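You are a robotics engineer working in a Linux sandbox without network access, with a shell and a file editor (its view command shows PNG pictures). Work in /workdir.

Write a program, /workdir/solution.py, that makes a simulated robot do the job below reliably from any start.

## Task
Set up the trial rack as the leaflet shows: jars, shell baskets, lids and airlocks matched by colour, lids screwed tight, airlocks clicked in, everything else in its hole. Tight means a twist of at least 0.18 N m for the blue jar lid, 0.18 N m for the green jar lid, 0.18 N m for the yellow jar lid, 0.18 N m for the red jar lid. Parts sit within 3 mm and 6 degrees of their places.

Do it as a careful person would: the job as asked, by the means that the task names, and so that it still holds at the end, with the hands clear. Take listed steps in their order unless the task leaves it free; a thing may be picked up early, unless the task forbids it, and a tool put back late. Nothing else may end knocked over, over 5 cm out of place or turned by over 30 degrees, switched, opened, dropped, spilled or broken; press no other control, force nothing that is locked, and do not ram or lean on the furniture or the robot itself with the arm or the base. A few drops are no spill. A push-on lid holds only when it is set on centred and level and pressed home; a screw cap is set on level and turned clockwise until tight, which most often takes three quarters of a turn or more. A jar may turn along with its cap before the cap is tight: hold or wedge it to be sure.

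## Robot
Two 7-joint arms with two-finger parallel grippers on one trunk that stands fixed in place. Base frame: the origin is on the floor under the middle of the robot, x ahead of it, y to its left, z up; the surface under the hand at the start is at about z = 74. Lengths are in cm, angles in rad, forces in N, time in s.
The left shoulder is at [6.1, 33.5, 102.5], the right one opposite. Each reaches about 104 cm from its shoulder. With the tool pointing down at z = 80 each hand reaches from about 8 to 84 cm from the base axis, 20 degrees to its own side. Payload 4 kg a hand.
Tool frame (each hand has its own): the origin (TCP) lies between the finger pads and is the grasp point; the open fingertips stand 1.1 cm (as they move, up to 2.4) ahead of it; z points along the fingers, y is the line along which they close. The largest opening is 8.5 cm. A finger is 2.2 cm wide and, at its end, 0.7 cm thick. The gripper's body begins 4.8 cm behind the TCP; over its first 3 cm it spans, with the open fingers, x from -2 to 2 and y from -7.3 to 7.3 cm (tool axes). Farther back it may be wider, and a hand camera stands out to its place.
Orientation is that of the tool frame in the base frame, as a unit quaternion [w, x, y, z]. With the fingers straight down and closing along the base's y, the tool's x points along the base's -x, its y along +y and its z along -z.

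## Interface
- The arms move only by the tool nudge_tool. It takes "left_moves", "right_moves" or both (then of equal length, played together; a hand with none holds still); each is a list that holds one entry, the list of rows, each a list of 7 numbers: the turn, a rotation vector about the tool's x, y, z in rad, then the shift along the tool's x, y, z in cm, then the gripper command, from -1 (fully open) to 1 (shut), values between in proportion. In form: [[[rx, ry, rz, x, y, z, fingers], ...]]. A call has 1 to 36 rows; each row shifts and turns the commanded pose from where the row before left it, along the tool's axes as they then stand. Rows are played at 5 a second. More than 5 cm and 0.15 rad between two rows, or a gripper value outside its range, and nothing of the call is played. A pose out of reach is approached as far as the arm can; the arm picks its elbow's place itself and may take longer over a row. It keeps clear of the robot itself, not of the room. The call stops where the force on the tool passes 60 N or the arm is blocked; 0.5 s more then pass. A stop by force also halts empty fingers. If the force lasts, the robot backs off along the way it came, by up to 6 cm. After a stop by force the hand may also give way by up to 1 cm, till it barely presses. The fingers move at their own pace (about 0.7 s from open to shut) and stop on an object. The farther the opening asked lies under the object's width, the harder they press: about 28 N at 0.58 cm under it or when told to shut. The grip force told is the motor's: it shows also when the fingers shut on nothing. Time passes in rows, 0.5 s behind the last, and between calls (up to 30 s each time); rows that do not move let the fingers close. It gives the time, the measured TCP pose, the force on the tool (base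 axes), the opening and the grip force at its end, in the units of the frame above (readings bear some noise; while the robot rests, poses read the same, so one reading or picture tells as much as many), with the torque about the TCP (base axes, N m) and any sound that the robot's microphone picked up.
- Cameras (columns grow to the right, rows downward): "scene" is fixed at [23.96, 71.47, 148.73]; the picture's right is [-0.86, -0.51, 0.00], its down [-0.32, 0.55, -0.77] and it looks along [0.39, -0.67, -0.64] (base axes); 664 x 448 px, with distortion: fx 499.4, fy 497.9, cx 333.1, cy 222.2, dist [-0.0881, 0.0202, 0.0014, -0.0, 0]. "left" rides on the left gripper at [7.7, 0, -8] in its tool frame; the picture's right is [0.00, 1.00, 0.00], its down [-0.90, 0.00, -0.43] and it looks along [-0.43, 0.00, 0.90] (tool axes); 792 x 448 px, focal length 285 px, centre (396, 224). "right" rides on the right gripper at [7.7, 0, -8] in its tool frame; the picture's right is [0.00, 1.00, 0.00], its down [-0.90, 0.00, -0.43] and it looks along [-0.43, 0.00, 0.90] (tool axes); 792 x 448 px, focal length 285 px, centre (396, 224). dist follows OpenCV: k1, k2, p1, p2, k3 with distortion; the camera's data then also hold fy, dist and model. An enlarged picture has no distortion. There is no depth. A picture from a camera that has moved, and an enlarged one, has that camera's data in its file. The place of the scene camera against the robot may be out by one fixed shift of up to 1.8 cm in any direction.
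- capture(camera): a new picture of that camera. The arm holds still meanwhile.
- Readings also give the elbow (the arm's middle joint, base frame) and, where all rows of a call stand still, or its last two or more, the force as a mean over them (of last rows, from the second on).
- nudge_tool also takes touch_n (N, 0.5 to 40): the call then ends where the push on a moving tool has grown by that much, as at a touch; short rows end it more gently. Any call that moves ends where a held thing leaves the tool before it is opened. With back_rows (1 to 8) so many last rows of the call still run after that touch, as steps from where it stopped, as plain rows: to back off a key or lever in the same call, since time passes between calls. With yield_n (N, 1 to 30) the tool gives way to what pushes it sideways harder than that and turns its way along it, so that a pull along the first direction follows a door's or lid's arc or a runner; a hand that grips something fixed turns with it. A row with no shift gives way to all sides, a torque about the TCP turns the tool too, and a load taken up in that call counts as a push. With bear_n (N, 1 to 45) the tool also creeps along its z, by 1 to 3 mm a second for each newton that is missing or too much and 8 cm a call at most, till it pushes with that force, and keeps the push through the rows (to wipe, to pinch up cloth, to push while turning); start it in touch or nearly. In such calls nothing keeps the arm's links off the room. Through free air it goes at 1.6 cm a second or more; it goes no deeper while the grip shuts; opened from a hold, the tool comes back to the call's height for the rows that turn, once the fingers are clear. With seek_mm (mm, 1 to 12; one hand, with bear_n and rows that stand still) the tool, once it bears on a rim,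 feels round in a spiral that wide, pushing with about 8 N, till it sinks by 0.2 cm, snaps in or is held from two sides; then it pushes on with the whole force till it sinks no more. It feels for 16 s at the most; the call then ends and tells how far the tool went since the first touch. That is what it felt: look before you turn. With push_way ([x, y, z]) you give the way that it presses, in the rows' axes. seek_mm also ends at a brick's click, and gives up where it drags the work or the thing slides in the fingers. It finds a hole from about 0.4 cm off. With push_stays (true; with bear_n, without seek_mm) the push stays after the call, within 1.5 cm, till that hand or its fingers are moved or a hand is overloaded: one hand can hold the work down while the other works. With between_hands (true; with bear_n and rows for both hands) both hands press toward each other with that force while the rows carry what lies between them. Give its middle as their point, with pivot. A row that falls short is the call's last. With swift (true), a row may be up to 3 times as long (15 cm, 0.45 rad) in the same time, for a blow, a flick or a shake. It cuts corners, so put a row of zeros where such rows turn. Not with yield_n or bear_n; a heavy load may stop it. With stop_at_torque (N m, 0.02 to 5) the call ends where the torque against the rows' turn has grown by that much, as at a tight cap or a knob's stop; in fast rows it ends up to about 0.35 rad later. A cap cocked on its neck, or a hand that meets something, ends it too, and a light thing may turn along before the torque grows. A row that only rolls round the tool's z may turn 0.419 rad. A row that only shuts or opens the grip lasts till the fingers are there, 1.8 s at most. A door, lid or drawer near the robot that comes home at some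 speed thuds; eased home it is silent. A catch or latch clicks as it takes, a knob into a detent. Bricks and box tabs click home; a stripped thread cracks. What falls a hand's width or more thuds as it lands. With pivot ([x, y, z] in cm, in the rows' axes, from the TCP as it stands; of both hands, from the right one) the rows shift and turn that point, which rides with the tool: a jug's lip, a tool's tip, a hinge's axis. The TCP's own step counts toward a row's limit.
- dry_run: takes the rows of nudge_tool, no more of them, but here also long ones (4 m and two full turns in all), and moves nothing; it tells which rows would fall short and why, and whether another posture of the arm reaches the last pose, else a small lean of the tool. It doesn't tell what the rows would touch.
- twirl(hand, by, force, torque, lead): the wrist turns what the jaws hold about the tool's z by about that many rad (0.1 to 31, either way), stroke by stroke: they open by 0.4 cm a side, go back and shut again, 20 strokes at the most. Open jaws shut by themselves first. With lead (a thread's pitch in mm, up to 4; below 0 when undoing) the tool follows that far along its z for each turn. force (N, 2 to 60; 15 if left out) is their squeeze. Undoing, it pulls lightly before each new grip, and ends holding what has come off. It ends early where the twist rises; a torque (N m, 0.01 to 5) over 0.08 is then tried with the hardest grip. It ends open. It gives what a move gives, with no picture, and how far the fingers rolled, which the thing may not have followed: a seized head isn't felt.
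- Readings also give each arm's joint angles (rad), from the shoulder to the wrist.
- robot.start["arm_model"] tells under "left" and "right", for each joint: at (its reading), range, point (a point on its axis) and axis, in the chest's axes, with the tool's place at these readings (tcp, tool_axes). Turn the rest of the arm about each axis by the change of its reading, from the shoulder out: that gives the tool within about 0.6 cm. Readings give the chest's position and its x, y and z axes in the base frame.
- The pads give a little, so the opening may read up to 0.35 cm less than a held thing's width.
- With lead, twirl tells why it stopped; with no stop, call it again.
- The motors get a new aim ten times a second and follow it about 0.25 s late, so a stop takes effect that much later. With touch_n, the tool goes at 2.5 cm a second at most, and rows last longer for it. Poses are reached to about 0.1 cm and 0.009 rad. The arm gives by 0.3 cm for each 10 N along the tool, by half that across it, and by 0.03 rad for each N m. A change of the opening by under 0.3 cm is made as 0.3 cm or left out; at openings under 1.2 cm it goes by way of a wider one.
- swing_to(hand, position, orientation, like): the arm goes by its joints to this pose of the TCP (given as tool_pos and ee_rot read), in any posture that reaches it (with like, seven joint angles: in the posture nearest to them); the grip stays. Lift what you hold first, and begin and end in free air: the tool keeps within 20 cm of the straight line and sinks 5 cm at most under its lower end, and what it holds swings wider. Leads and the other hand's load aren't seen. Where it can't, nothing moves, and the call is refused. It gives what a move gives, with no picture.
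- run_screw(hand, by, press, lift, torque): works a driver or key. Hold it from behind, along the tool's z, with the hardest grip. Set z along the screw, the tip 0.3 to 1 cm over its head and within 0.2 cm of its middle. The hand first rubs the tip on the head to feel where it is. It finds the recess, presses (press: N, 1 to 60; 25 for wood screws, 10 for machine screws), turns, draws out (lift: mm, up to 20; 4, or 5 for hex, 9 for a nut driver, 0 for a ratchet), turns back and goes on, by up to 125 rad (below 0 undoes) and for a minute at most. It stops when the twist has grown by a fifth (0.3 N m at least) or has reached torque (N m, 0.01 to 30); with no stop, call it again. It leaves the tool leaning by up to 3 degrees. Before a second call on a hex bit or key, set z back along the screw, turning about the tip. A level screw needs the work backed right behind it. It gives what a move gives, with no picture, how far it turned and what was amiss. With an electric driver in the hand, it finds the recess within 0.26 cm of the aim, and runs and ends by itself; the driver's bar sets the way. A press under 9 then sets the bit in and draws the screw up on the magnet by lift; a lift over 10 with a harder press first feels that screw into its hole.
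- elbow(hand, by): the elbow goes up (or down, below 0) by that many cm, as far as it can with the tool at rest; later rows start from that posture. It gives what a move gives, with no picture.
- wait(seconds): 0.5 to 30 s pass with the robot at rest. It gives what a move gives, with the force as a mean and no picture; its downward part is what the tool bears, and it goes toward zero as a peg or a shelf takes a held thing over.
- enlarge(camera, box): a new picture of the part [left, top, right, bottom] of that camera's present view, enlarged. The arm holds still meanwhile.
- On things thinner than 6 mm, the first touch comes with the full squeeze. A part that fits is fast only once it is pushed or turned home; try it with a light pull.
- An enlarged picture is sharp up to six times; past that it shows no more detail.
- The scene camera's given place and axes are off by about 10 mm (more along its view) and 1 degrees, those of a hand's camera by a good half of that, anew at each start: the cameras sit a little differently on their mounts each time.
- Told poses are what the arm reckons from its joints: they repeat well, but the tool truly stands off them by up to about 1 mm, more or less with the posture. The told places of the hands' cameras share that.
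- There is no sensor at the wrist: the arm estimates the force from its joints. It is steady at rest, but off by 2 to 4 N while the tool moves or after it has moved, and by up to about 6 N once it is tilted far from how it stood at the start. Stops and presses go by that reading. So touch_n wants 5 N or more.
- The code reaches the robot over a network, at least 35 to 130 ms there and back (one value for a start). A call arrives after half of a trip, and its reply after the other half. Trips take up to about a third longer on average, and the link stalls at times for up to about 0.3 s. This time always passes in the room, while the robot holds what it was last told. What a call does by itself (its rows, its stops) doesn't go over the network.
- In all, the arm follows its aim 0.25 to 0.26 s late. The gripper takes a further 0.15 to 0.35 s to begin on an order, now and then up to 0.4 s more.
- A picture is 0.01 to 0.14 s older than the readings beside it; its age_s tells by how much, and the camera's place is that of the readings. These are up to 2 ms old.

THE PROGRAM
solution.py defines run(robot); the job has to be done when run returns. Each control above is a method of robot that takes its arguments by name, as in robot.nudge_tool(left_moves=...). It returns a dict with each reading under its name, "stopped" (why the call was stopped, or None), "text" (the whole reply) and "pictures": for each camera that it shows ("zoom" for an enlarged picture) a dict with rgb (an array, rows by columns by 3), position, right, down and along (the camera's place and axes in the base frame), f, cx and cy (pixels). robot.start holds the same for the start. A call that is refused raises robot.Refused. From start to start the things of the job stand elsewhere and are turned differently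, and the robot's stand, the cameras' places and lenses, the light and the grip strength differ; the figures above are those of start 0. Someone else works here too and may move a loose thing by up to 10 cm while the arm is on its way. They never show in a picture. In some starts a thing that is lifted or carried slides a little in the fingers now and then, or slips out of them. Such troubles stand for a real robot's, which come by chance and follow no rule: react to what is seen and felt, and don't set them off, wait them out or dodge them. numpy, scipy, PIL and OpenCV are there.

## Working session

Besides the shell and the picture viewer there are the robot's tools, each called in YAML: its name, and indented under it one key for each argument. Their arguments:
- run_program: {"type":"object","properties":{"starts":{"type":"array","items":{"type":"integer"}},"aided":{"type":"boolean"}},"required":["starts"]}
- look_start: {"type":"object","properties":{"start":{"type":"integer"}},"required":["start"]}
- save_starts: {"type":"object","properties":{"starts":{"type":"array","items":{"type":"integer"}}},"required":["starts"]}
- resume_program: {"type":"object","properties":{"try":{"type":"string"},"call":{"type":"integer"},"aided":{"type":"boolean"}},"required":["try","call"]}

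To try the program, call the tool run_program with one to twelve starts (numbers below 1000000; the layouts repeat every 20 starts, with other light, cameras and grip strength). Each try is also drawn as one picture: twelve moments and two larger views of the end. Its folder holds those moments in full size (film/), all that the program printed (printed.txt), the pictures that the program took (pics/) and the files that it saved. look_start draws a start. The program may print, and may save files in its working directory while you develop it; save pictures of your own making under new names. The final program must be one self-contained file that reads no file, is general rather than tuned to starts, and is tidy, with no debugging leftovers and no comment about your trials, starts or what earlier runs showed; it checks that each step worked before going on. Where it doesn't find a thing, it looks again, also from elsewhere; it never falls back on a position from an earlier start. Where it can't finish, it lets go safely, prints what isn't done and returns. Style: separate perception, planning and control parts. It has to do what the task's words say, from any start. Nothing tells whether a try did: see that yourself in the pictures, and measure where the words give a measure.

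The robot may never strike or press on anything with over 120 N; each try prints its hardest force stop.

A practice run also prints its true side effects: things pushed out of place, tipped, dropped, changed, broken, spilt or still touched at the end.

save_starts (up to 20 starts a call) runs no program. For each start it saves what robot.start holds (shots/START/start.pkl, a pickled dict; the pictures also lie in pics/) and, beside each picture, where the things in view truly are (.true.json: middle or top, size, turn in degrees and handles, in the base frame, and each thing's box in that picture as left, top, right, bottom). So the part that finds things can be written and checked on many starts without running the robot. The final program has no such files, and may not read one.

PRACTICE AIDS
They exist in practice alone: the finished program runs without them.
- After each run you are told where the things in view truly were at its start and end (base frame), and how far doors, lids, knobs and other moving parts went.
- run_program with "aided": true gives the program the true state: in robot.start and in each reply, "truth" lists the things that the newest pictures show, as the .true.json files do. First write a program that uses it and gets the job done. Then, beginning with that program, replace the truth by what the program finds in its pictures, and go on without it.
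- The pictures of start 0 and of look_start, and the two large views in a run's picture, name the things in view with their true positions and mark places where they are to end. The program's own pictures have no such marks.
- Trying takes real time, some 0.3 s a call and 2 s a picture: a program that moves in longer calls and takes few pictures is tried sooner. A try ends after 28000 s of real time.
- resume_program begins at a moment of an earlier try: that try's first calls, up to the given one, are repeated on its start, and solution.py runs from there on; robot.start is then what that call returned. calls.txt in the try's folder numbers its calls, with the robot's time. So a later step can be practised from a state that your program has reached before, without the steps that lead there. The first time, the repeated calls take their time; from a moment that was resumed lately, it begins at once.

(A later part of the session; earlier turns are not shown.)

```bash
cd /workdir; cat src/70_job.py; cat src/50_planning.py
```

```text
# ======================================================================================================
# The job
# ======================================================================================================

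class Job:
    """Works through the leaflet's steps. What is to be done next always follows from the scene as it was last seen."""

    MAX_ATTEMPTS = 7

    def __init__(self, robot):
        self.scene, self.body = Scene(np.random.default_rng(0)), Body(robot)
        self.planner = Planner(self.scene, self.body)
        self.lookout = Lookout(self.scene, self.body, self.planner)
        self.handler = Handler(self.scene, self.body, self.planner, self.lookout)
        self.attempts = Counter()

    def undone(self):
        return [part for part in self.scene.parts if not self.scene.is_done(part)]

    def due(self):
        """The parts of the first step that can still be worked on."""
        undone = self.undone()
        open_parts = [part for part in undone
                      if self.attempts[part] < self.MAX_ATTEMPTS and self.scene.below(part) not in undone]
        return next(filter(None, ([part for part in open_parts if part.kind in step] for step in STEPS)), [])

    @contextlib.contextmanager
    def _trying(self, part, pick):
        """Lets the planner know if a pick ends in a mishap."""
        before = part.at(part.pose)
        try:
            yield
        except Mishap:
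            self.planner.setbacks.append((before, pick))
            raise

    def _tighten(self, lid):
        self.attempts[lid] += 1
        screwing = next(self.planner.screwings(lid), None)
        if screwing:
            with self._trying(lid, screwing.pick):
                self.handler.screw_down(lid, screwing)

    def _press(self, part):
        self.attempts[part] += 1
        move = self.planner.best_move(part, self.planner.berth(part))
        if move:
            with self._trying(part, move.pick):
                self.handler.press_home(part, move.pick)

    def _transfer(self, parts):
        move = self.planner.next_move(parts)
        self.attempts.update([move.part] if move and move.part in parts else parts)
        if not move:
            raise Mishap(f"there is no way to take up the {parts[0].name}")
        with self._trying(move.part, move.pick):
            self.handler.take(move.part, move.pick)
            self.handler.place(move.berth)

    def advance(self, parts):
        """Does one piece of work on one of the parts."""
        engaged = next(filter(self.scene.is_engaged, parts), None)
        located = [part for part in parts if part.pose is not None]
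        if engaged and engaged.kind is LID and self.scene.is_seated(engaged):
            self._tighten(engaged)
        elif engaged:
            self._press(engaged)
        elif located:
            self._transfer(located)
        else:
            self.attempts.update(3 * parts)
            raise Mishap(f"the {parts[0].name} is not to be seen")
        self.handler.withdraw()

    def work(self):
        for hand in HANDS:
            self.lookout.park(hand)
        views = self.lookout.find_rack()
        if not views:
            print("The rack was not found.")
            return
        self.lookout.survey(views)
        while self.due():
            parts = self.due()
            try:
                self.advance(parts)
                screwing_is_over = parts[0].kind is LID and not set(parts) & set(self.due())
                if screwing_is_over or not self.due():
                    self.lookout.survey()
            except Mishap as mishap:
                print(f"Looking again: {mishap}.")
                self.handler.recover()
                self.lookout.survey()


def run(robot):
    job = Job(robot)
    try:
        job.work()
    except robot.Refused as refusal:
        print(f"Stopping, since a call was refused: {refusal}")
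        job.handler.recover()
    undone = [part.name for part in job.undone()]
    print("Not done: " + ", ".join(undone) + "." if undone else "The trial rack is set up.")

# ======================================================================================================
# Planning
# ======================================================================================================

AZIMUTHS = np.linspace(0, 2 * np.pi, 24, endpoint=False)
TRAVEL_FLOOR = Rack.BOARD + 11.0        # what travels stays over this height, and so over any loose part
HOVER = 2.0                             # a held part is measured this far over what takes it
RELEASE_GAP = 0.45                      # by which each finger leaves a part
IDLE_OPENING = 1.4
PARKS = {hand: pose([38, 48 * SIDE[hand], 106], tool_rot(2.0 * SIDE[hand])) for hand in HANDS}


@dataclass
class Berth:
    """Where a part is to come to rest, and how far it goes down after it first meets what takes it."""
    pose: np.ndarray
    lead_in: float = 0
    push: float = 0

    def correction(self, held):
        """The least motion that takes a part from its pose into the berth."""
        local = (inverse(self.pose) @ held.pose)[:3, :3]
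        yaw = rotvec_of(turn(swing(local[:, 2], Z)) @ local)[2]
        if held.kind.likeness:
            pitch = 2 * np.pi / held.kind.likeness
            yaw = round(yaw / pitch) * pitch
        return spun(self.pose, [yaw])[0] @ inverse(held.pose)


@dataclass
class Load:
    """A part in a hand: its pose in the tool frame, and the grip."""
    part: Thing
    pose: np.ndarray
    grip: Grip

    def at(self, tool):
        return self.part.at(tool @ self.pose)


@dataclass
class Pick:
    """A way to take up a part, and the tool's pose that will then bring it to its berth."""
    cost: float
    hand: str
    grip: Grip
    tilt: float
    opening: float
    grasp: np.ndarray           # the tool's pose in the part's frame
    release: np.ndarray = None

    def hover(self, part):
        """The tool's pose over the part, from which it comes down as steeply as the part between its pads allows."""
        tool = part.pose @ self.grasp
        way = unit(Z - tool[2, 1] * tool[:3, 1])
        height = max(apply(part.pose, part.model.skin)[:, 2].max() + 5.0, TRAVEL_FLOOR + 2.0)
        return shifted(tool, (height - tool[2, 3]) / way[2] * way)


@dataclass
class Move:
    part: Thing
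    pick: Pick
    berth: Berth


@dataclass
class Screwing:
    """A way to turn a lid: the tool's poses along one clockwise stroke. An upright tool leaves that to the wrist."""
    pick: Pick
    stroke: np.ndarray
    upright: bool


def tightness_cost(clearance):
    return np.where(clearance < 0.05, np.inf, np.interp(clearance, [0.05, 0.2, 0.4, 0.7], [5, 2, 0.6, 0]))


def grasps(grip, tilt):
    """Tool poses in a part's frame at each of the azimuths, leant about the line along which the fingers close."""
    rots = turn(np.outer(AZIMUTHS, Z)) @ turn(tilt * Y) @ TOOL_DOWN
    return pose(grip.height * Z - (Gripper.tip(grip.width) - grip.overlap) * rots[:, :, 2], rots)


class Planner:
    """Chooses grasps, viewpoints and routes that the arms can follow and that keep clear of the scene."""

    TILTS = np.radians([0, *np.outer([10, 20, 30, 40, 50, 62, 75, 90, 105, 120, 135], [1, -1]).ravel()])

    def __init__(self, scene, body):
        self.scene, self.body = scene, body
        self.setbacks = []          # each a part as it lay, and the pick that did not work on it

    # ---- room and reach

    def clearance(self, tools, skin, but=None):
        """For each tool pose, the room that is left around a set of points which ride with it."""
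        points, spare = apply(tools, skin[0]), skin[1]
        room = points[..., 2] - Rack.TABLE + 0.25
        if self.scene.rack.pose is not None:
            local = apply(inverse(self.scene.rack.pose), points)
            room = np.minimum(room, box_distance(local, *Rack.BOARD_CORNERS) + 0.25)
            room = np.minimum(room, np.minimum(34 - local[..., 0], 76 - np.abs(local[..., 1])))
        if self.scene.leaflet.pose is not None:
            local = apply(inverse(self.scene.leaflet.pose), points)
            room = np.minimum(room, self.scene.leaflet.model.distance(local) - 0.4)
        low, high = points.min((0, 1)) - 3, points.max((0, 1)) + 3
        for solid in self.scene.solids(but):
            if box_distance(solid.middle, low, high) < solid.model.radius:
                near = np.all(np.abs(points - solid.middle) < solid.model.radius + 3, axis=-1)
                room[near] = np.minimum(room[near], solid.model.distance(apply(inverse(solid.pose), points[near])))
        return (room - spare).min(-1)

    def _way_clearance(self, tools, ways, skin, but):
        """The same, for poses that are reached from the given directions."""
        room = self.clearance(tools, skin, but)
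        for distance in (1.3, 2.8, 4.5):
            open_ = room > 0
            if open_.any():
                room[open_] = np.minimum(room[open_], self.clearance(shifted(tools, distance * ways)[open_], skin, but))
        return room

    def _leeway(self, hand, postures):
        """For each posture, the room that the arm has towards the other arm, and its wrist towards the trunk."""
        arms, other = self.body.arms, other_hand(hand)
        own, others = arms[hand].skeleton(postures), arms[other].skeleton(self.body.joints[other][None])[0]
        between = np.linalg.norm(own[:, :, None] - others, axis=-1) - Kinematics.GIRTH[:, None] - Kinematics.GIRTH
        return np.minimum(between.min((1, 2)), np.linalg.norm(own[:, -1, :2], axis=1) - 24)

    def _reach_cost(self, hand, tools, wanted):
        cost = np.full(len(tools), np.inf)
        if wanted.any():
            postures, margin = self.body.arms[hand].solve(tools[wanted])
            margin = np.minimum(margin, 0.1 * self._leeway(hand, postures))
            cost[wanted] = np.where(margin < 0, np.inf, np.interp(margin, [0, 0.15, 0.4], [1.0, 0.3, 0]))
        return cost

    @staticmethod
    def _raised(tools, points, floor=TRAVEL_FLOOR):
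        return shifted(tools, np.maximum(floor - apply(tools, points)[..., 2].min(-1), 0)[..., None] * Z)

    # ---- routes

    def route(self, hand, end, opening, load=None, start=None, joints=None):
        """Tool poses up, across and down to a pose, and the posture there; None if there is no such way."""
        start, joints = (self.body.tools[hand], self.body.joints[hand]) if start is None else (start, joints)
        points, spare = Gripper.skin(round(opening, 1), round(opening, 1))
        if load:
            points = np.concatenate([points, apply(load.pose, load.part.model.skin)])
            spare = np.pad(spare, (0, len(points) - len(spare)))
        least_leeway = min(0, self._leeway(hand, joints[None])[0] - 1.5)
        for rider in [load.pose[:3, :3], TOOL_DOWN] if load else [TOOL_DOWN]:
            for across in level_lines(start, end, rider):
                for rise in (0, 2, 4.5, 7.5, 11):
                    top = self._raised(np.concatenate([[start], across]), points, TRAVEL_FLOOR + rise)
                    if self.clearance(top, (points, spare), load and load.part).min() > 1.0:
                        corners = [start, *top, end]
                        steps = [line(a, b, 4.5, 0.145) for a, b in zip(corners, corners[1:])]
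                        path = np.concatenate([steps[0], top[:1], *steps[1:-1], top[-1:], steps[-1]])
                        postures = self.body.arms[hand].follow(joints, path)
                        if postures is not None and self._leeway(hand, postures).min() > least_leeway:
                            return path, postures[-1]
                        break
        return None

    def within_reach(self, hand, tool):
        """The pose, or the nearest one that the arm can take in its preferred posture."""
        inward = unit((self.body.arms[hand].shoulder - tool[:3, 3]) * [1, 1, 0])
        tries = combinations(np.arange(0, 16, 2.0), np.arange(0, 0.9, 0.15))
        shifts, yaws = tries[np.argsort(tries @ [1, 15], kind="stable")].T
        tools = pose(tool[:3, 3] + np.outer(shifts, inward), turn(np.outer(SIDE[hand] * yaws, Z)) @ tool[:3, :3])
        return tools[np.argmax(self.body.arms[hand].solve(tools)[1] > 0.08)]

    def lookout(self, part, pick):
        """A pose near the pick's hover from which the camera sees the part well; of a jar, only the side tells."""
        hover, skin = pick.hover(part), Gripper.skin(pick.opening, pick.opening)
        ahead, aside, pitch = combinations((3, 6, 0, -4), (0, 7, -7), (0, 0.3, -0.3, 0.6, -0.6)).T
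        shifts = (np.outer(ahead, hover[:3, 0]) + np.outer(aside, hover[:3, 1])) * [1, 1, 0]
        tools, halfway = (shifted(hover @ pose(rot=turn(np.outer(share * pitch, Y))), share * shifts)
                          for share in (1, 0.5))
        cameras = tools @ Gripper.CAMERA
        right, down, along = apply(inverse(cameras), [part.middle])[:, 0].T
        lowest = np.where(aside == 0, 0.42, 0.1)
        usable = (np.abs(right) < 0.7 * along) & (down > -0.5 * along) & (down < lowest * along)
        slant = np.arccos(np.abs(unit(part.middle - cameras[:, :3, 3]) @ part.pose[:3, 2]).clip(0, 1))
        cost = 10 * np.maximum((0.52 if part.kind is JAR else 0.3) - slant, 0)
        cost += 0.04 * np.hypot(ahead - 3, aside) + 0.7 * np.abs(pitch)
        cost += self._reach_cost(pick.hand, tools, usable)
        return next((tools[k] for k in np.argsort(cost)[:np.isfinite(cost).sum()]
                     if self.clearance(np.array([tools[k], halfway[k]]), skin).min() > 1.0), hover)

    def route_to_view(self, hand, target, wanted, elevation):
        """A route to where the hand's camera sees a point, as nearly as may be from the wanted level direction."""
        bearings = np.radians([0, -20, 20, -40, 40, -65, 65, -90, 90, -130, 130])
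        aside, steeper, distance, yaw, lean = combinations(bearings, (0, 0.2), (30, 37, 44), AZIMUTHS[::2], (0, 0.35)).T
        level = turn(np.outer(aside, Z)) @ unit(wanted * [1, 1, 0])
        slope = (elevation + steeper)[:, None]
        eyes = target + distance[:, None] * (level * np.cos(slope) + Z * np.sin(slope))
        rots = tool_rot(yaw, lean[:, None] * np.cross(Z, level))
        tools = pose(eyes - rots @ Gripper.CAMERA[:3, 3], rots)
        local = apply(inverse(tools @ Gripper.CAMERA), [target])[:, 0]
        right, down = local[:, :2].T / np.maximum(local[:, 2], 1)
        usable = (np.abs(right) < 0.95) & (down > -0.5) & (down < np.where(np.abs(right) > 0.7, 0.2, -0.05))
        yawing = np.arccos(np.clip(rots[:, :, 0] @ self.body.tools[hand][:3, 0], -1, 1))
        cost = np.abs(aside) + 1.5 * steeper + 0.02 * distance + 0.15 * yawing + 0.3 * lean
        cost += self._reach_cost(hand, tools, usable)
        for k in np.argsort(cost)[:25]:
            if np.isfinite(cost[k]) and self.clearance(tools[k:k + 1], Gripper.skin(1.4, 1.4))[0] > 1.5:
                found = self.route(hand, tools[k], self.body.asked[hand])
                if found:
                    return found[0]
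        return None

    # ---- grasps

    def _release_cost(self, part, grip, tools):
        skin = Gripper.skin(round(grip.width + 2 * RELEASE_GAP, 1), grip.width)
        return tightness_cost(self._way_clearance(tools, Z, skin, part) + 0.15)

    def _over_berth(self, part, berth, tools):
        """The tool's poses when it brings the part in over the berth."""
        lowest = apply(berth.pose, part.model.skin)[:, 2].min()
        return shifted(tools, max(TRAVEL_FLOOR - lowest, berth.lead_in + HOVER) * Z)

    def _picks_with(self, part, berth, grip, gap, tilt):
        frames, opening, count = grasps(grip, tilt), round(grip.width + 2 * gap, 1), len(AZIMUTHS)
        takes, releases = part.pose @ frames, berth.pose @ frames
        allowed = (np.abs(takes[:, 2, 1]) < 0.6) & (takes[:, 2, 2] < 0.2)
        if grip.quarters:
            allowed &= np.isin(np.arange(count), np.array(grip.quarters) * count // 4)
        points, spare = Gripper.skin(grip.width, grip.width)
        pad_room = part.model.distance(apply(frames[allowed], points))
        allowed[allowed] = np.all(pad_room > np.where(spare > 0, 0.18, -0.13), axis=1)
        if not allowed.any():
            return []
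        take_cost = np.full(count, np.inf)
        ways = unit(Z - takes[:, 2:3, 1] * takes[:, :3, 1])
        open_skin = Gripper.skin(opening, grip.width)
        take_cost[allowed] = tightness_cost(self._way_clearance(takes[allowed], ways[allowed], open_skin, part))
        steps = np.arange(count) - np.arange(count)[:, None]
        paired = np.isfinite(take_cost)[:, None] & (steps % (count // (part.kind.likeness or count)) == 0)
        if not paired.any():
            return []
        release_cost = np.full(count, np.inf)
        release_cost[paired.any(0)] = self._release_cost(part, grip, releases[paired.any(0)])
        lifted = shifted(takes, max(TRAVEL_FLOOR - apply(part.pose, part.model.skin)[:, 2].min(), 0) * Z)
        turning = np.arccos(np.clip(takes[:, :3, 0] @ releases[:, :3, 0].T, -1, 1))
        picks = []
        for hand in HANDS:
            wanted = np.isfinite(take_cost) & np.isfinite(release_cost).any()
            taking = take_cost + self._reach_cost(hand, lifted, wanted)
            releasing = release_cost + self._reach_cost(hand, self._over_berth(part, berth, releases),
                                                        np.isfinite(release_cost) & np.isfinite(taking).any())
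            crossing = max(-SIDE[hand] * (part.middle[1] - self.scene.rack.pose[1, 3]), 0) / 15
            costs = np.where(paired, taking[:, None] + releasing + 0.12 * turning + crossing, np.inf)
            for a, b in zip(*np.unravel_index(np.argsort(costs, axis=None)[:3], costs.shape)):
                if np.isfinite(costs[a, b]):
                    picks.append(Pick(costs[a, b], hand, grip, tilt, opening, frames[a], releases[b]))
        return picks

    def failed_picks(self, part):
        """Those that have been tried in vain on a part where it now is."""
        return [pick for then, pick in self.setbacks
                if then.name == part.name and np.linalg.norm(then.middle - part.middle) < 1.5]

    def _grip_cost(self, part, grip, tilt):
        doubt = sum(1.5 / (1 + 4 * abs(tilt - pick.tilt)) for pick in self.failed_picks(part) if pick.grip == grip)
        return grip.cost + 2.0 * abs(tilt) ** 1.2 + doubt

    def picks(self, part, berth, limit=np.inf):
        """Ways to take a part to a berth that cost less than the limit, the best first."""
        options = sorted(((self._grip_cost(part, grip, tilt) + narrow, grip, gap, tilt) for grip in part.kind.grips
                          for gap, narrow in ((0.8, 0), (0.45, 0.3))
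                          for tilt in ((grip.tilt, -grip.tilt) if grip.tilt else self.TILTS)),
                         key=lambda option: option[0])
        waiting = []
        for base, *option in options:
            while waiting and waiting[0].cost <= min(base, limit):
                yield waiting.pop(0)
            if base < limit:
                waiting += [replace(pick, cost=pick.cost + base) for pick in self._picks_with(part, berth, *option)]
                waiting.sort(key=lambda pick: pick.cost)
        yield from (pick for pick in waiting if pick.cost < limit)

    def can_follow(self, part, berth, pick):
        """Whether the arm gets through the whole of a pick from its present posture."""
        arm, take, hover = self.body.arms[pick.hand], part.pose @ pick.grasp, pick.hover(part)
        lookout = self.lookout(part, pick)
        coming = self.route(pick.hand, lookout, pick.opening)
        postures = coming and arm.follow(coming[1], [*line(lookout, hover), *line(hover, take)])
        if postures is None:
            return False
        load, over = Load(part, inverse(pick.grasp), pick.grip), shifted(pick.release, (berth.lead_in + HOVER) * Z)
        carrying = self.route(pick.hand, over, pick.grip.width, load, take, postures[-1])
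        return bool(carrying) and arm.follow(carrying[1], line(over, pick.release)) is not None

    def route_to_berth(self, hand, load, berth):
        """A route that ends with the load hovering over its berth."""
        ways = load.part.kind.likeness or len(AZIMUTHS)
        tools = spun(berth.pose, np.arange(ways) * 2 * np.pi / ways) @ inverse(load.pose)
        overs = shifted(tools, (berth.lead_in + HOVER) * Z)
        cost = self._release_cost(load.part, load.grip, tools)
        cost += 0.12 * np.arccos(np.clip(tools[:, :3, 0] @ self.body.tools[hand][:3, 0], -1, 1))
        cost += np.minimum(self._reach_cost(hand, self._over_berth(load.part, berth, tools), np.isfinite(cost)), 3)
        for k in np.argsort(cost)[:np.isfinite(cost).sum()]:
            found = self.route(hand, overs[k], load.grip.width, load)
            if found and self.body.arms[hand].follow(found[1], line(overs[k], tools[k])) is not None:
                return found[0]
        return None

    def resting_places(self, part, near):
        """Berths on free spots of the board, standing and lying; the nearer to a point, the sooner."""
        grid = combinations(np.arange(-16, 4.1, 2), np.arange(-36, 36.1, 2), [Rack.BOARD - Rack.TOP])
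        spots = apply(self.scene.rack.pose, grid)
        room = np.full(len(spots), 9.0)
        for solid in self.scene.solids(part):
            outline = apply(solid.pose, solid.model.skin)
            room = np.minimum(room, np.linalg.norm((spots[:, None] - outline)[..., :2], axis=-1).min(1))
        room[Rack.floor(grid) == 0] = 0
        merit = np.where(room > part.model.radius + 1, room - 0.06 * np.linalg.norm(spots - near, axis=1), -np.inf)
        rots = [] if part.kind in (AIRLOCK, FUNNEL) else [np.eye(3)]
        rots += [turn(yaw * Z) @ turn(np.pi / 2 * Y) for yaw in np.radians([180, 135, 225, 90, 270])]
        for _ in range(3):
            if np.isfinite(merit.max()):
                spot = spots[merit.argmax()]
                merit[np.linalg.norm(spots - spot, axis=1) < 16] = -np.inf
                for rot in rots:
                    foot = spot - rot @ part.model.middle * [1, 1, 0]
                    yield Berth(pose(foot - (part.model.skin @ rot[2]).min() * Z, rot))

    def berth(self, part):
        return Berth(self.scene.seat(part), part.kind.entry - part.kind.seat, part.kind.push)

    def best_move(self, part, berth, limit=np.inf):
        picks = itertools.islice(self.picks(part, berth, limit), 15)
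        return next((Move(part, pick, berth) for pick in picks if self.can_follow(part, berth, pick)), None)

    def detour(self, part, direct=None):
        """A move to a resting place, if possible to one from which the part can go on to its seat. A direct move
        that is given is kept, unless there is a resting place from which the way is easier."""
        best, best_cost, limit = direct, np.inf, direct.pick.cost - 1 if direct else 20
        for rest in self.resting_places(part, part.middle):
            move = self.best_move(part, rest, best_cost)
            if move:
                onward = self.best_move(part.at(rest.pose), self.berth(part), min(best_cost - move.pick.cost, limit))
                cost = move.pick.cost + (onward.pick.cost if onward else 20)
                if cost < best_cost and (onward or not direct):
                    best, best_cost = move, cost
        return best

    def next_move(self, parts):
        """The easiest move of one of the parts to its seat; else one that rests a part or its neighbour elsewhere."""
        best = None
        for part in parts:
            best = self.best_move(part, self.berth(part), best.pick.cost if best else 7) or best
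            if best and best.pick.cost < 1:
                break
        neighbours = [other for other in self.scene.located() if other not in parts and not self.scene.is_engaged(other)
                      and any(np.linalg.norm(other.middle - part.middle) < 9 for part in parts)]
        awkward = (self.detour(part, self.best_move(part, self.berth(part))) for part in parts)
        return best or next(filter(None, itertools.chain(awkward, map(self.detour, neighbours))), None)

    def screwings(self, lid):
        """Ways to screw a lid down, the best first."""
        grip, count = LID.grips[0], len(AZIMUTHS)
        opening = round(grip.width + 2 * RELEASE_GAP, 1)
        for tilt in np.radians([0, 6, -6, 10, -10, 15, -15, 22, -22]):
            frames, found = grasps(grip, tilt), []
            clear = self.clearance(shifted(lid.pose @ frames, -0.6 * Z), Gripper.skin(opening, grip.width), lid) > 0.05
            for hand in HANDS:
                cost = self._reach_cost(hand, shifted(lid.pose @ frames, 3.5 * Z), clear)
                for first in range(count):
                    stroke = (first - np.arange(9 if tilt == 0 else 7)) % count
                    if np.isfinite(cost[stroke]).all():
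                        crossing = -0.02 * SIDE[hand] * (lid.pose[1, 3] - self.scene.rack.pose[1, 3])
                        yawing = 0.1 * angle_between((lid.pose @ frames[first])[:3, 0], self.body.tools[hand][:3, 0])
                        pick = Pick(cost[stroke].max() + crossing + yawing, hand, grip, tilt, opening, frames[first])
                        found.append(Screwing(pick, frames[stroke], tilt == 0 and clear.all()))
            for screwing in sorted(found, key=lambda screwing: screwing.pick.cost)[:4]:
                coming = self.route(screwing.pick.hand, self.lookout(lid, screwing.pick), opening)
                arm = self.body.arms[screwing.pick.hand]
                if coming and arm.follow(coming[1], lid.pose @ screwing.stroke) is not None:
                    yield screwing
```

```bash
cd /workdir; ls runs | tail -30; d=$(ls -d runs/028_start100*); ls $d | head -30; cat $d/printed.txt | head -40; grep -n -i "airlock" $d/dev.txt | head -80; cat tools/dev.py
```

```text
024_start108
024_start109
024_start110
024_start111
025_start112
025_start113
025_start114
025_start115
025_start116
025_start117
025_start118
025_start119
025_start132
025_start133
025_start134
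025_start136
026_start0
026_start3
026_start6
026_start9
027_start14
027_start3
027_start6
027_start9
028_start100
028_start105
028_start109
028_start116
028_start118
028_start136
calls.txt
cases.pkl
dev.txt
film
film.png
pics
printed.txt
solution.py
state_128.pkl
state_145.pkl
state_164.pkl
state_179.pkl
state_198.pkl
state_215.pkl
state_232.pkl
state_249.pkl
state_268.pkl
state_287.pkl
state_297.pkl
state_314.pkl
state_326.pkl
state_345.pkl
state_357.pkl
state_379.pkl
state_38.pkl
state_419.pkl
state_440.pkl
state_459.pkl
state_57.pkl
state_638.pkl
Looking again: the left hand did not get through (stopped in row 5 (left hand): the held thing left the tool; the commanded pose is now the measured one).
Looking again: the yellow jar is not where it was.
Looking again: the yellow airlock did not go in.
Looking again: the marker did not stay where it was put.
The trial rack is set up.
190:[419 1158s] MOVE 0.3s ('blue airlock [ 70.21 -49.79  77.09] tilt0.0 yaw4 truth[ 70.1 -49.9  77.1] tilt0 yaw175.0', 'right', 'cost 0.3 tilt 10', 5.4, 4.6, 'seat')
191:[421 1164s]   refit 1 sup 0.72 n46 share 0.90 [-0.08 -0.09 -0.02  0.01 -0.   -0.01] blue airlock [ 70.13 -49.87  77.08] tilt0.0 yaw4 truth[ 70.1 -49.9  77.1] tilt0 yaw175.0 over inf
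195:[428 1179s]   held 2 sup 0.73 in tool [-0.1  -0.05  0.05  0.61 -0.22  0.11] blue airlock [62.22  7.79 91.35] tilt0.4 yaw-1 truth[62.2  7.7 91.3] tilt0 yaw169.0
203:[436 1190s]   refit 2 sup 0.81 n81 share 0.93 [ 0.    0.03 -0.03 -0.15  0.3  -0.  ] blue airlock [62.21  7.86 88.4 ] tilt0.3 yaw-1 truth[62.2  7.8 88.4] tilt0 yaw169.0 over -0.03
204:[440 1202s] MOVE 0.2s ('green airlock [62.74 38.96 78.05] tilt0.0 yaw64 truth[62.8 38.8 78. ] tilt0 yaw-149.0', 'left', 'cost 0.0 tilt 0', 5.4, 4.6, 'seat')
205:[442 1206s]   refit 1 sup 0.90 n56 share 0.83 [-0.01 -0.1   0.01 -0.04 -0.01 -0.  ] green airlock [62.73 38.86 78.05] tilt0.0 yaw64 truth[62.8 38.8 78. ] tilt0 yaw-149.0 over inf
209:[449 1221s]   held 2 sup 0.73 in tool [-0.04  0.03 -0.04  0.18  0.22 -2.57] green airlock [61.89 -0.55 91.55] tilt0.4 yaw61 truth[61.9 -0.6 91.5] tilt0 yaw-155.0
217:[457 1232s]   refit 2 sup 0.86 n83 share 0.93 [ 0.01  0.   -0.05 -0.12 -0.19 -0.01] green airlock [62.07 -0.66 88.37] tilt0.2 yaw61 truth[62.1 -0.8 88.4] tilt0 yaw-155.0 over -0.05
218:[459 1242s] MOVE 0.5s ('yellow airlock [54.47 18.07 77.98] tilt0.0 yaw-51', 'left', 'cost 0.3 tilt 10', 5.4, 4.6, 'seat')
219:[461 1246s]   refit 1 sup 0.88 n46 share 1.00 [-0.06  0.02 -0.   -0.   -0.   -0.01] yellow airlock [54.41 18.09 77.98] tilt0.0 yaw-51 over inf
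223:[468 1262s]   held 2 sup 0.81 in tool [ 0.15 -0.19  0.15  4.03  1.98  6.04] yellow airlock [62.3  -9.05 91.35] tilt5.4 yaw-51
226:[471 1264s]   held 2 sup 0.79 in tool [ 0.01 -0.02 -0.01  0.47  0.14  0.07] yellow airlock [61.84 -9.21 91.41] tilt0.6 yaw-51
231:[476 1269s]   held 2 sup 0.83 in tool [-0.    0.01  0.    0.03 -0.24 -0.01] yellow airlock [61.83 -9.23 91.34] tilt0.1 yaw-51
252:[505 1300s]   held 2 sup 0.81 in tool [ 0.   -0.   -0.    0.11  0.16  0.02] yellow airlock [61.76 -9.17 91.38] tilt0.5 yaw-51
260:[512 1324s]   held 2 sup 0.79 in tool [-0.05 -0.01 -0.01  0.29 -0.66  0.01] yellow airlock [61.8  -9.08 91.05] tilt0.8 yaw-51
281:[541 1355s]   held 2 sup 0.76 in tool [ 0.01  0.04 -0.02 -0.37 -1.26  0.92] yellow airlock [61.77 -9.2  91.38] tilt1.2 yaw-52
289:[548 1379s]   held 2 sup 0.70 in tool [-0.09 -0.05  0.09  1.33 -0.78  2.59] yellow airlock [61.69 -8.94 90.91] tilt2.4 yaw-54
308:[575 1410s] MISHAP the yellow airlock did not go in
312:[610 1478s] update 5s 12 missing ['yellow airlock'] found []
314:[638 1539s] update 6s 24 missing [] found ['yellow airlock [69.32 -9.36 76.69] tilt119.9 yaw11']
315:[638 1539s] MOVE 1.6s ('red airlock [ 51.63 -45.43  77.98] tilt0.0 yaw12', 'right', 'cost 0.0 tilt 0', 5.4, 4.6, 'seat')
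316:[640 1551s]   refit 1 sup 0.90 n57 share 0.91 [-0.08  0.04 -0.01 -0.    0.01  0.01] red airlock [ 51.56 -45.39  77.97] tilt0.0 yaw12 over inf
320:[647 1566s]   held 2 sup 0.72 in tool [ 0.03 -0.06 -0.04  0.43  0.23 -1.76] red airlock [ 61.67 -17.71  91.52] tilt0.9 yaw16
325:[652 1571s]   held 2 sup 0.76 in tool [-0.    0.02 -0.01 -1.02  0.08 -0.02] red airlock [ 61.53 -17.65  91.4 ] tilt0.9 yaw16
333:[660 1582s]   refit 2 sup 0.79 n93 share 0.98 [ 0.14  0.03  0.    0.78 -0.11  0.  ] red airlock [ 61.78 -17.7   88.41] tilt0.4 yaw16 over 0.01
334:[662 1592s] MOVE 34.4s ('yellow airlock [69.32 -9.36 76.69] tilt119.9 yaw11', 'right', 'cost 5.4 tilt 120', 5.2, 4.6, 'REST [ 46.43 -35.56  76.34] [-0. -1.  0.]')
335:[664 1627s]   refit 1 sup 0.79 n131 share 1.00 [-0.17  0.03 -0.22  0.1   1.51  0.47] yellow airlock [69.16 -9.34 76.52] tilt121.2 yaw11 over inf
338:[669 1643s]   held 1 sup 0.81 in tool [-0.01 -0.01 -0.04  0.14  3.21 -0.29] yellow airlock [ 46.4  -38.59  78.43] tilt86.6 yaw-59
340:[671 1644s]   held 1 sup 0.81 in tool [ 0.01 -0.01 -0.02  0.09  0.23 -0.17] yellow airlock [ 46.44 -38.59  78.38] tilt89.8 yaw-58
344:[676 1650s]   refit 1 sup 0.78 n72 share 1.00 [-0.06 -0.01 -0.25 -1.56  0.01 -0.42] yellow airlock [ 46.37 -38.67  76.09] tilt88.5 yaw-59 over inf
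345:[677 1656s] MOVE 1.5s ('yellow airlock [ 46.37 -38.67  76.09] tilt88.5 yaw-59', 'right', 'cost 2.0 tilt 20', 5.2, 4.6, 'seat')
346:[679 1662s]   refit 1 sup 0.79 n87 share 0.91 [-0.02 -0.08 -0.03 -0.45  0.   -0.37] yellow airlock [ 46.34 -38.74  76.06] tilt88.2 yaw-59 over inf
350:[686 1678s]   held 2 sup 0.74 in tool [ 0.04 -0.09  0.06  0.52  0.19 -1.51] yellow airlock [61.9  -9.26 91.41] tilt0.9 yaw-45
355:[691 1684s]   held 2 sup 0.63 in tool [ 0.03  0.02 -0.07 -0.74  0.2  -1.43] yellow airlock [61.78 -9.08 91.43] tilt0.4 yaw-43
377:[720 1717s]   refit 2 sup 0.83 n96 share 0.99 [ 0.1  -0.03 -0.03 -1.31  1.42  0.02] yellow airlock [61.97 -9.25 88.37] tilt1.5 yaw-43 over -0.03
# ---- development logging (never part of the final program)
import pickle as _pickle, time as _time
np.set_printoptions(precision=2,suppress=True,linewidth=200)
_G=globals(); _S={'t':0,'n':0,'pics':0,'truth':{}}
_TN={'funnel':'small pink funnel','bottle':'small vinegar bottle','marker':'batch marker','cup':'dosing cup'}
def _tname(p): return _TN.get(p.name) or f"{p.colour} "+{'jar':'trial jar','basket':'shell basket','lid':'jar lid','airlock':'airlock'}[p.kind.name]
_f=open('dev.txt','w')
def _p(*a):
    print(f"[{_S['n']} {_S['t']:.0f}s]",*a,file=_f,flush=True)
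def _tr(p):
    t=_S['truth'].get(_tname(p))
    return f" truth{np.array(t['centre'])} tilt{t['tilt']} yaw{t['yaw']}" if t else ''
def _desc(p):
    return f"{p.name} "+('None' if p.pose is None else f"{p.middle} tilt{np.degrees(angle_between(p.pose[:3,2],Z)):.1f} yaw{np.degrees(rotvec_of(p.pose[:3,:3])[2]):.0f}")+_tr(p)
class _Robot:
    def __init__(s,r): s._r=r; s.start=r.start; s.Refused=r.Refused
    def __getattr__(s,name):
        def call(**kw):
            r=getattr(s._r,name)(**kw); _S['n']+=1; _S['t']=r.get('time_s',_S['t'])
            if 'truth' in r: _S['truth']={t['name']:t for t in r['truth']}
            for p in r.get('pictures',{}).values(): p['index']=_S['pics']; _S['pics']+=1
            extra=[l for l in r['text'].split('\n') if l and not l.startswith(('left_','right_','chest','time_s','left joints','right joints'))]
            opts={k:v for k,v in kw.items() if not k.endswith('_moves') and k not in('like','orientation','position','push_way')}
            if name not in('capture','enlarge') and (extra or set(opts)-{'touch_n','hand'}):
                h=kw.get('hand') or ('left' if 'left_moves' in kw else 'right')
                _p('  call',name,h,opts,r[h+'_tool_pos'],'F',r[h+'_ft_force'],'T',r[h+'_torque'],'o',r[h+'_opening'],['touch' if 'force on the tool changed' in e else e[:150] for e in extra])
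            return r
        return call
def _wrap(owner,name,after=None,before=None):
    fn=owner[name] if isinstance(owner,dict) else getattr(owner,name)
    def w(*a,**k):
        pre=before(*a,**k) if before else None
        t=_time.process_time()
        try: r=fn(*a,**k)
        except Mishap as m:
            if not getattr(m,'told',0): _p('MISHAP',m); m.told=1
            raise
        _S['dt']=_time.process_time()-t
        if after: after(r,pre,*a,**k)
        return r
    if isinstance(owner,dict): owner[name]=w
    else: setattr(owner,name,w)
def _dump(tag,obj): _pickle.dump(obj,open(f"{tag}_{_S['n']}.pkl",'wb'))
def _state(sc): return dict(rack=sc.rack.pose,leaflet=sc.leaflet.pose,parts={p.name:p.pose for p in sc.parts},handled=[p.name for p in sc.handled])
_wrap(_G,'anchored',lambda r,pre,view,rack,b:_p('  anchor',view.hand,'none' if r is view else (twist_between(rack.pose,r.camera@inverse(view.camera)@rack.pose,0*X)*[1,1,1,57,57,57])))
_wrap(_G,'fit_held',lambda r,pre,th,tool,views,b,rng:_p('  held',len(views),'sup %.2f'%r[1],'in tool',twist_between(inverse(tool)@th.pose,inverse(tool)@r[0],th.model.middle)*[1,1,1,57,57,57],_desc(th.at(r[0]))))
_wrap(_G,'calibrate',lambda r,pre,*a:_p('calibrate',r[0][:3,3],r[2],{h:twist_between(np.eye(4),m,0*X)*[1,1,1,57,57,57] for h,m in r[1].items()}))
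def _refit_pre(sc,part,views,doubt): return part.pose
def _refit(r,pre,sc,part,views,doubt):
    place,ev=fit_edges(part.at(pre if part.pose is None else part.pose),views,sc.solids(part),doubt,(8,5,3,2,2) if part.pose is None else (2,))
    _p('  refit',len(views),'sup %.2f n%d share %.2f'%(ev.support,ev.expected,colour_share(part.at(place),views,sc.solids(part))),twist_between(pre,place,part.model.middle)*[1,1,1,57,57,57],_desc(part),'over %.2f'%sc.height_over_seat(part))
_wrap(Scene,'refit',_refit,_refit_pre)
_wrap(Scene,'revise',lambda r,pre,*a:r and _p('  LOST',[p.name+_tr(p) for p in r]))
_wrap(Scene,'update',lambda r,pre,sc,views:_p('update %.0fs'%_S['dt'],len(views),'missing',[p.name for p in sc.parts if p.pose is None],'found',[_desc(p) for p in sc.parts if p.pose is not None and p.name in pre and (len(pre)<20 or p.pose[2,2]<.999)]),lambda sc,views:[p.name for p in sc.parts if p.pose is None])
_wrap(Planner,'next_move',lambda r,pre,pl,parts:_p('MOVE %.1fs'%_S['dt'],r and (_desc(r.part),r.pick.hand,'cost %.1f tilt %.0f'%(r.pick.cost,np.degrees(np.arccos(np.clip(-r.pick.grasp[2,2],-1,1)))),r.pick.grip.height,r.pick.opening,'seat' if r.berth.lead_in else f'REST {r.berth.pose[:3,3]} {r.berth.pose[:3,2]}')))
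_wrap(Handler,'_touch',lambda r,pre,h,goal:_p('  touch gap %.2f'%r))
_wrap(Handler,'_bear',lambda r,pre,h,goal,f,**k:_p('  bear',f,k,'gap %.2f'%r))
_wrap(Handler,'take',lambda r,pre,h,part,pick:_p('  took',h.body.openings[h.hand]))
_wrap(Handler,'screw_down',lambda r,pre,h,lid,s:_p('SCREWED',lid.name,s.upright,lid in h.scene.fastened))
_wrap(Handler,'press_home',before=lambda h,part,pick:_p('PRESS',part.name))
_wrap(Lookout,'post',lambda r,pre,*a:r or _p('  NO WATCHER'))
_wrap(View,'__init__',lambda r,pre,v,shot,balance,*a:v.__dict__.update(pic_no=shot.picture['index'],balance=balance))
_cases=[]
def _case(kind,views,**kw):
    _cases.append(dict(kind=kind,n=_S['n'],views=[(v.pic_no,v.hand,v.balance,v.camera,v.tool,v.hulls.astype('f4')) for v in views],state=_state(_S['job'].scene),truth=_S['truth'],**kw))
_wrap(_G,'fit_held',before=lambda th,tool,views,b,rng:_case('held',views,part=th.name,pose=th.pose,tool=tool))
_wrap(Scene,'refit',before=lambda sc,part,views,doubt:_case('refit',views,part=part.name,doubt=doubt))
_wrap(Scene,'update',before=lambda sc,views:_case('update',views))
_wrap(Job,'__init__',lambda r,pre,job,robot:_S.update(job=job))
def _checkpoint(job,parts):
    _dump('state',dict(_state(job.scene),fastened=[p.name for p in job.scene.fastened],mounts=job.lookout.mounts,balances=job.lookout.balances,attempts={p.name:n for p,n in job.attempts.items()},arm_model=job.body.robot.start['arm_model']))
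    _pickle.dump(_cases,open('cases.pkl','wb'))
_wrap(Job,'advance',before=_checkpoint)
def _restore(robot,file):
    st=_pickle.load(open(file,'rb')); robot.start=dict(robot.start)
    robot.start['arm_model']=st.get('arm_model') or _pickle.load(open('/workdir/shots/0/start.pkl','rb'))['arm_model']
    job=Job(robot); sc=job.scene; sc.set_rack(st['rack']); sc.leaflet.pose=st['leaflet']
    for p in sc.parts:
        p.pose=st['parts'][p.name]
        if p.name in st['handled']: sc.handled.add(p)
        if p.name in st.get('fastened',st.get('tight')): sc.fastened.add(p)
    job.lookout.mounts,job.lookout.balances=st['mounts'],st['balances']; job.body.asked={h:1.4 for h in HANDS}
    return job
_run=run
def run(robot):
    try:
        if robot.start['time_s']>1: resumed(_Robot(robot))
        else: _run(_Robot(robot))
    finally:
        _p('END cpu %.0f'%_time.process_time()); _pickle.dump(_cases,open('cases.pkl','wb'))
```

```bash
cd /workdir; d=$(ls -d runs/028_start100*); sed -n 218,314p $d/dev.txt | cut -c1-260
```

```text
[459 1242s] MOVE 0.5s ('yellow airlock [54.47 18.07 77.98] tilt0.0 yaw-51', 'left', 'cost 0.3 tilt 10', 5.4, 4.6, 'seat')
[461 1246s]   refit 1 sup 0.88 n46 share 1.00 [-0.06  0.02 -0.   -0.   -0.   -0.01] yellow airlock [54.41 18.09 77.98] tilt0.0 yaw-51 over inf
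[464 1253s]   took 2.92
[468 1262s]   anchor left [ 0.05  0.02 -0.01 -0.07  0.09 -0.03]
[468 1262s]   anchor right none
[468 1262s]   held 2 sup 0.81 in tool [ 0.15 -0.19  0.15  4.03  1.98  6.04] yellow airlock [62.3  -9.05 91.35] tilt5.4 yaw-51
[471 1264s]   anchor left [ 0.05  0.02  0.   -0.09  0.09 -0.01]
[471 1264s]   anchor right none
[471 1264s]   held 2 sup 0.79 in tool [ 0.01 -0.02 -0.01  0.47  0.14  0.07] yellow airlock [61.84 -9.21 91.41] tilt0.6 yaw-51
[473 1268s]   call nudge_tool left {'touch_n': 6.0} [61.65, -9.11, 92.81] F [-1.3, 0.6, 1.4] T [0.16, -0.23, 0.01] o 2.92 ['touch']
[473 1268s]   touch gap 1.05
[476 1269s]   anchor left [ 0.09  0.03 -0.   -0.08  0.09 -0.03]
[476 1269s]   anchor right none
[476 1269s]   held 2 sup 0.83 in tool [-0.    0.01  0.    0.03 -0.24 -0.01] yellow airlock [61.83 -9.23 91.34] tilt0.1 yaw-51
[478 1274s]   call nudge_tool left {'touch_n': 6.0} [61.66, -9.08, 92.81] F [-0.3, 0.1, 1.6] T [0.08, -0.21, 0.1] o 2.92 ['touch']
[478 1274s]   touch gap 1.04
[481 1277s]   call nudge_tool left {'touch_n': 6.0} [61.83, -9.08, 92.78] F [-2.0, 1.2, 0.4] T [-0.14, -0.41, 0.17] o 2.92 ['touch']
[481 1277s]   touch gap 1.01
[484 1280s]   call nudge_tool left {'touch_n': 6.0} [61.43, -9.08, 92.83] F [-1.1, 1.0, 0.9] T [-0.11, -0.43, 0.03] o 2.92 ['touch']
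[484 1280s]   touch gap 1.06
[487 1283s]   call nudge_tool left {'touch_n': 6.0} [61.68, -8.89, 92.79] F [-1.6, 0.4, 2.4] T [-0.01, -0.36, 0.04] o 2.92 ['touch']
[487 1283s]   touch gap 1.02
[490 1286s]   call nudge_tool left {'touch_n': 6.0} [61.51, -9.28, 92.83] F [-2.3, 1.8, 0.1] T [-0.23, -0.53, 0.0] o 2.92 ['touch']
[490 1286s]   touch gap 1.06
[493 1290s]   call nudge_tool left {'touch_n': 6.0} [61.54, -8.9, 92.84] F [-0.2, -0.3, 0.3] T [0.02, -0.22, -0.01] o 2.92 ['touch']
[493 1290s]   touch gap 1.07
[496 1293s]   call nudge_tool left {'touch_n': 6.0} [61.73, -9.29, 92.84] F [-0.6, 0.7, 1.9] T [-0.01, -0.23, 0.07] o 2.92 ['touch']
[496 1293s]   touch gap 1.07
[499 1296s]   call nudge_tool left {'touch_n': 6.0} [61.89, -8.98, 92.75] F [-2.1, 2.2, 0.8] T [-0.24, -0.43, 0.09] o 2.92 ['touch']
[499 1296s]   touch gap 0.98
[502 1299s]   call nudge_tool left {'touch_n': 6.0} [61.33, -9.11, 92.84] F [-0.6, 0.8, 0.6] T [-0.06, -0.15, 0.03] o 2.92 ['touch']
[502 1299s]   touch gap 1.07
[505 1300s]   anchor left [ 0.06  0.04  0.   -0.08  0.09 -0.01]
[505 1300s]   anchor right none
[505 1300s]   held 2 sup 0.81 in tool [ 0.   -0.   -0.    0.11  0.16  0.02] yellow airlock [61.76 -9.17 91.38] tilt0.5 yaw-51
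[507 1304s]   call nudge_tool left {'touch_n': 6.0} [61.67, -9.13, 92.81] F [-1.0, 0.6, 0.1] T [-0.05, -0.37, 0.16] o 2.92 ['touch']
[507 1304s]   touch gap 1.05
[508 1322s]   call nudge_tool left {'bear_n': 14.0, 'seek_mm': 3} [61.89, -9.13, 92.81] F [-3.5, 1.2, 10.7] T [0.0, -0.11, 0.03] o 2.92 ['the left tool went since the first touch: [0.2, 0.01, -0.01]']
[509 1323s]   call nudge_tool left {'bear_n': 5.0} [61.94, -9.17, 92.82] F [-3.4, 1.3, 5.7] T [-0.07, -0.33, 0.03] o 2.92 []
[509 1323s]   bear 14.0 {'seek_mm': 3} gap 1.06
[512 1324s]   anchor left [ 0.07  0.02  0.01 -0.08  0.09 -0.01]
[512 1324s]   anchor right none
[512 1324s]   held 2 sup 0.79 in tool [-0.05 -0.01 -0.01  0.29 -0.66  0.01] yellow airlock [61.8  -9.08 91.05] tilt0.8 yaw-51
[514 1328s]   call nudge_tool left {'touch_n': 6.0} [61.73, -9.11, 92.79] F [-2.0, 1.1, 0.7] T [-0.02, -0.42, 0.1] o 2.92 ['touch']
[514 1328s]   touch gap 1.03
[517 1332s]   call nudge_tool left {'touch_n': 6.0} [61.85, -9.08, 92.8] F [-2.8, 1.1, 0.0] T [-0.2, -0.58, 0.11] o 2.92 ['touch']
[517 1332s]   touch gap 1.04
[520 1335s]   call nudge_tool left {'touch_n': 6.0} [61.51, -9.06, 92.83] F [-1.8, -0.4, 2.4] T [0.2, -0.26, 0.17] o 2.92 ['touch']
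[520 1335s]   touch gap 1.07
[523 1338s]   call nudge_tool left {'touch_n': 6.0} [61.75, -8.85, 92.81] F [-0.8, 1.7, 1.2] T [-0.16, -0.2, 0.06] o 2.92 ['touch']
[523 1338s]   touch gap 1.05
[526 1341s]   call nudge_tool left {'touch_n': 6.0} [61.62, -9.24, 92.8] F [-1.2, 1.8, 1.2] T [-0.07, -0.21, 0.01] o 2.92 ['touch']
[526 1341s]   touch gap 1.04
[529 1344s]   call nudge_tool left {'touch_n': 6.0} [61.59, -8.91, 92.82] F [-1.7, 0.9, 1.8] T [-0.08, -0.38, 0.02] o 2.92 ['touch']
[529 1344s]   touch gap 1.06
[532 1348s]   call nudge_tool left {'touch_n': 6.0} [61.69, -9.22, 92.81] F [-1.7, 1.6, 1.4] T [-0.14, -0.32, 0.01] o 2.92 ['touch']
[532 1348s]   touch gap 1.05
[535 1351s]   call nudge_tool left {'touch_n': 6.0} [62.04, -9.08, 92.76] F [-1.2, 2.2, 1.2] T [-0.22, -0.35, -0.02] o 2.92 ['touch']
[535 1351s]   touch gap 1.00
[538 1354s]   call nudge_tool left {'touch_n': 6.0} [61.33, -9.03, 92.82] F [-2.4, 0.4, 2.2] T [0.02, -0.34, 0.08] o 2.92 ['touch']
[538 1354s]   touch gap 1.06
[541 1355s]   anchor left [ 0.07  0.04  0.01 -0.08  0.08 -0.01]
[541 1355s]   anchor right none
[541 1355s]   held 2 sup 0.76 in tool [ 0.01  0.04 -0.02 -0.37 -1.26  0.92] yellow airlock [61.77 -9.2  91.38] tilt1.2 yaw-52
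[543 1359s]   call nudge_tool left {'touch_n': 6.0} [61.65, -9.07, 92.8] F [-3.3, 1.5, 1.0] T [-0.06, -0.73, 0.24] o 2.92 ['touch']
[543 1359s]   touch gap 1.08
[544 1376s]   call nudge_tool left {'bear_n': 14.0, 'seek_mm': 3} [61.74, -9.0, 92.77] F [-1.4, -1.3, 8.5] T [-0.16, -0.24, -0.04] o 2.92 ['the left tool went since the first touch: [0.09, 0.11, -0.03]']
[545 1378s]   call nudge_tool left {'bear_n': 5.0} [61.71, -8.91, 92.77] F [-1.0, -0.2, 5.1] T [-0.25, -0.33, -0.04] o 2.92 []
[545 1378s]   bear 14.0 {'seek_mm': 3} gap 1.05
[548 1379s]   anchor left [ 0.05  0.04  0.   -0.09  0.1  -0.02]
[548 1379s]   anchor right none
[548 1379s]   held 2 sup 0.70 in tool [-0.09 -0.05  0.09  1.33 -0.78  2.59] yellow airlock [61.69 -8.94 90.91] tilt2.4 yaw-54
[550 1383s]   call nudge_tool left {'touch_n': 6.0} [61.71, -9.01, 92.76] F [-2.1, 0.9, 0.5] T [-0.04, -0.28, 0.11] o 2.92 ['touch']
[550 1383s]   touch gap 0.93
[553 1386s]   call nudge_tool left {'touch_n': 6.0} [61.9, -9.02, 92.77] F [-2.0, 0.6, 0.5] T [0.02, -0.37, 0.12] o 2.92 ['touch']
[553 1386s]   touch gap 0.94
[556 1390s]   call nudge_tool left {'touch_n': 6.0} [61.6, -8.99, 92.8] F [-0.9, 0.6, 1.2] T [0.07, -0.3, 0.14] o 2.92 ['touch']
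[556 1390s]   touch gap 0.97
[559 1393s]   call nudge_tool left {'touch_n': 6.0} [61.74, -8.81, 92.77] F [-2.2, 2.1, 1.9] T [-0.18, -0.5, 0.09] o 2.92 ['touch']
[559 1393s]   touch gap 0.94
[562 1396s]   call nudge_tool left {'touch_n': 6.0} [61.63, -9.21, 92.79] F [-1.0, 1.9, 1.4] T [-0.14, -0.4, 0.11] o 2.92 ['touch']
[562 1396s]   touch gap 0.96
[565 1399s]   call nudge_tool left {'touch_n': 6.0} [61.65, -8.84, 92.79] F [-2.2, 0.8, 1.0] T [-0.03, -0.53, 0.21] o 2.92 ['touch']
[565 1399s]   touch gap 0.96
[568 1402s]   call nudge_tool left {'touch_n': 6.0} [61.84, -9.18, 92.8] F [-0.7, 1.0, 0.7] T [0.0, -0.4, 0.11] o 2.92 ['touch']
[568 1402s]   touch gap 0.97
[571 1406s]   call nudge_tool left {'touch_n': 6.0} [62.04, -9.01, 92.74] F [0.1, 0.1, 1.1] T [0.12, -0.25, 0.04] o 2.92 ['touch']
[571 1406s]   touch gap 0.91
[574 1409s]   call nudge_tool left {'touch_n': 6.0} [61.38, -9.01, 92.82] F [0.0, 1.9, 0.3] T [-0.2, -0.2, 0.08] o 2.92 ['touch']
[574 1409s]   touch gap 0.99
[575 1410s] MISHAP the yellow airlock did not go in
[578 1419s]   call nudge_tool left {'touch_n': 6.0} [61.74, -8.99, 92.77] F [-1.2, 0.2, 0.0] T [-0.02, -0.31, 0.11] o 2.92 ['touch']
[580 1421s]   call nudge_tool left {} [61.72, -8.97, 97.98] F [-1.9, 0.9, -0.9] T [-0.13, -0.4, -0.01] o 3.89 ['heard: thud, thud']
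[610 1478s]   rack moved [ 0.01  0.    0.    0.   -0.01  0.01]
[610 1478s] update 5s 12 missing ['yellow airlock'] found []
[638 1539s]   rack moved [ 0.    0.   -0.    0.   -0.02  0.  ]
[638 1539s] update 6s 24 missing [] found ['yellow airlock [69.32 -9.36 76.69] tilt119.9 yaw11']
```

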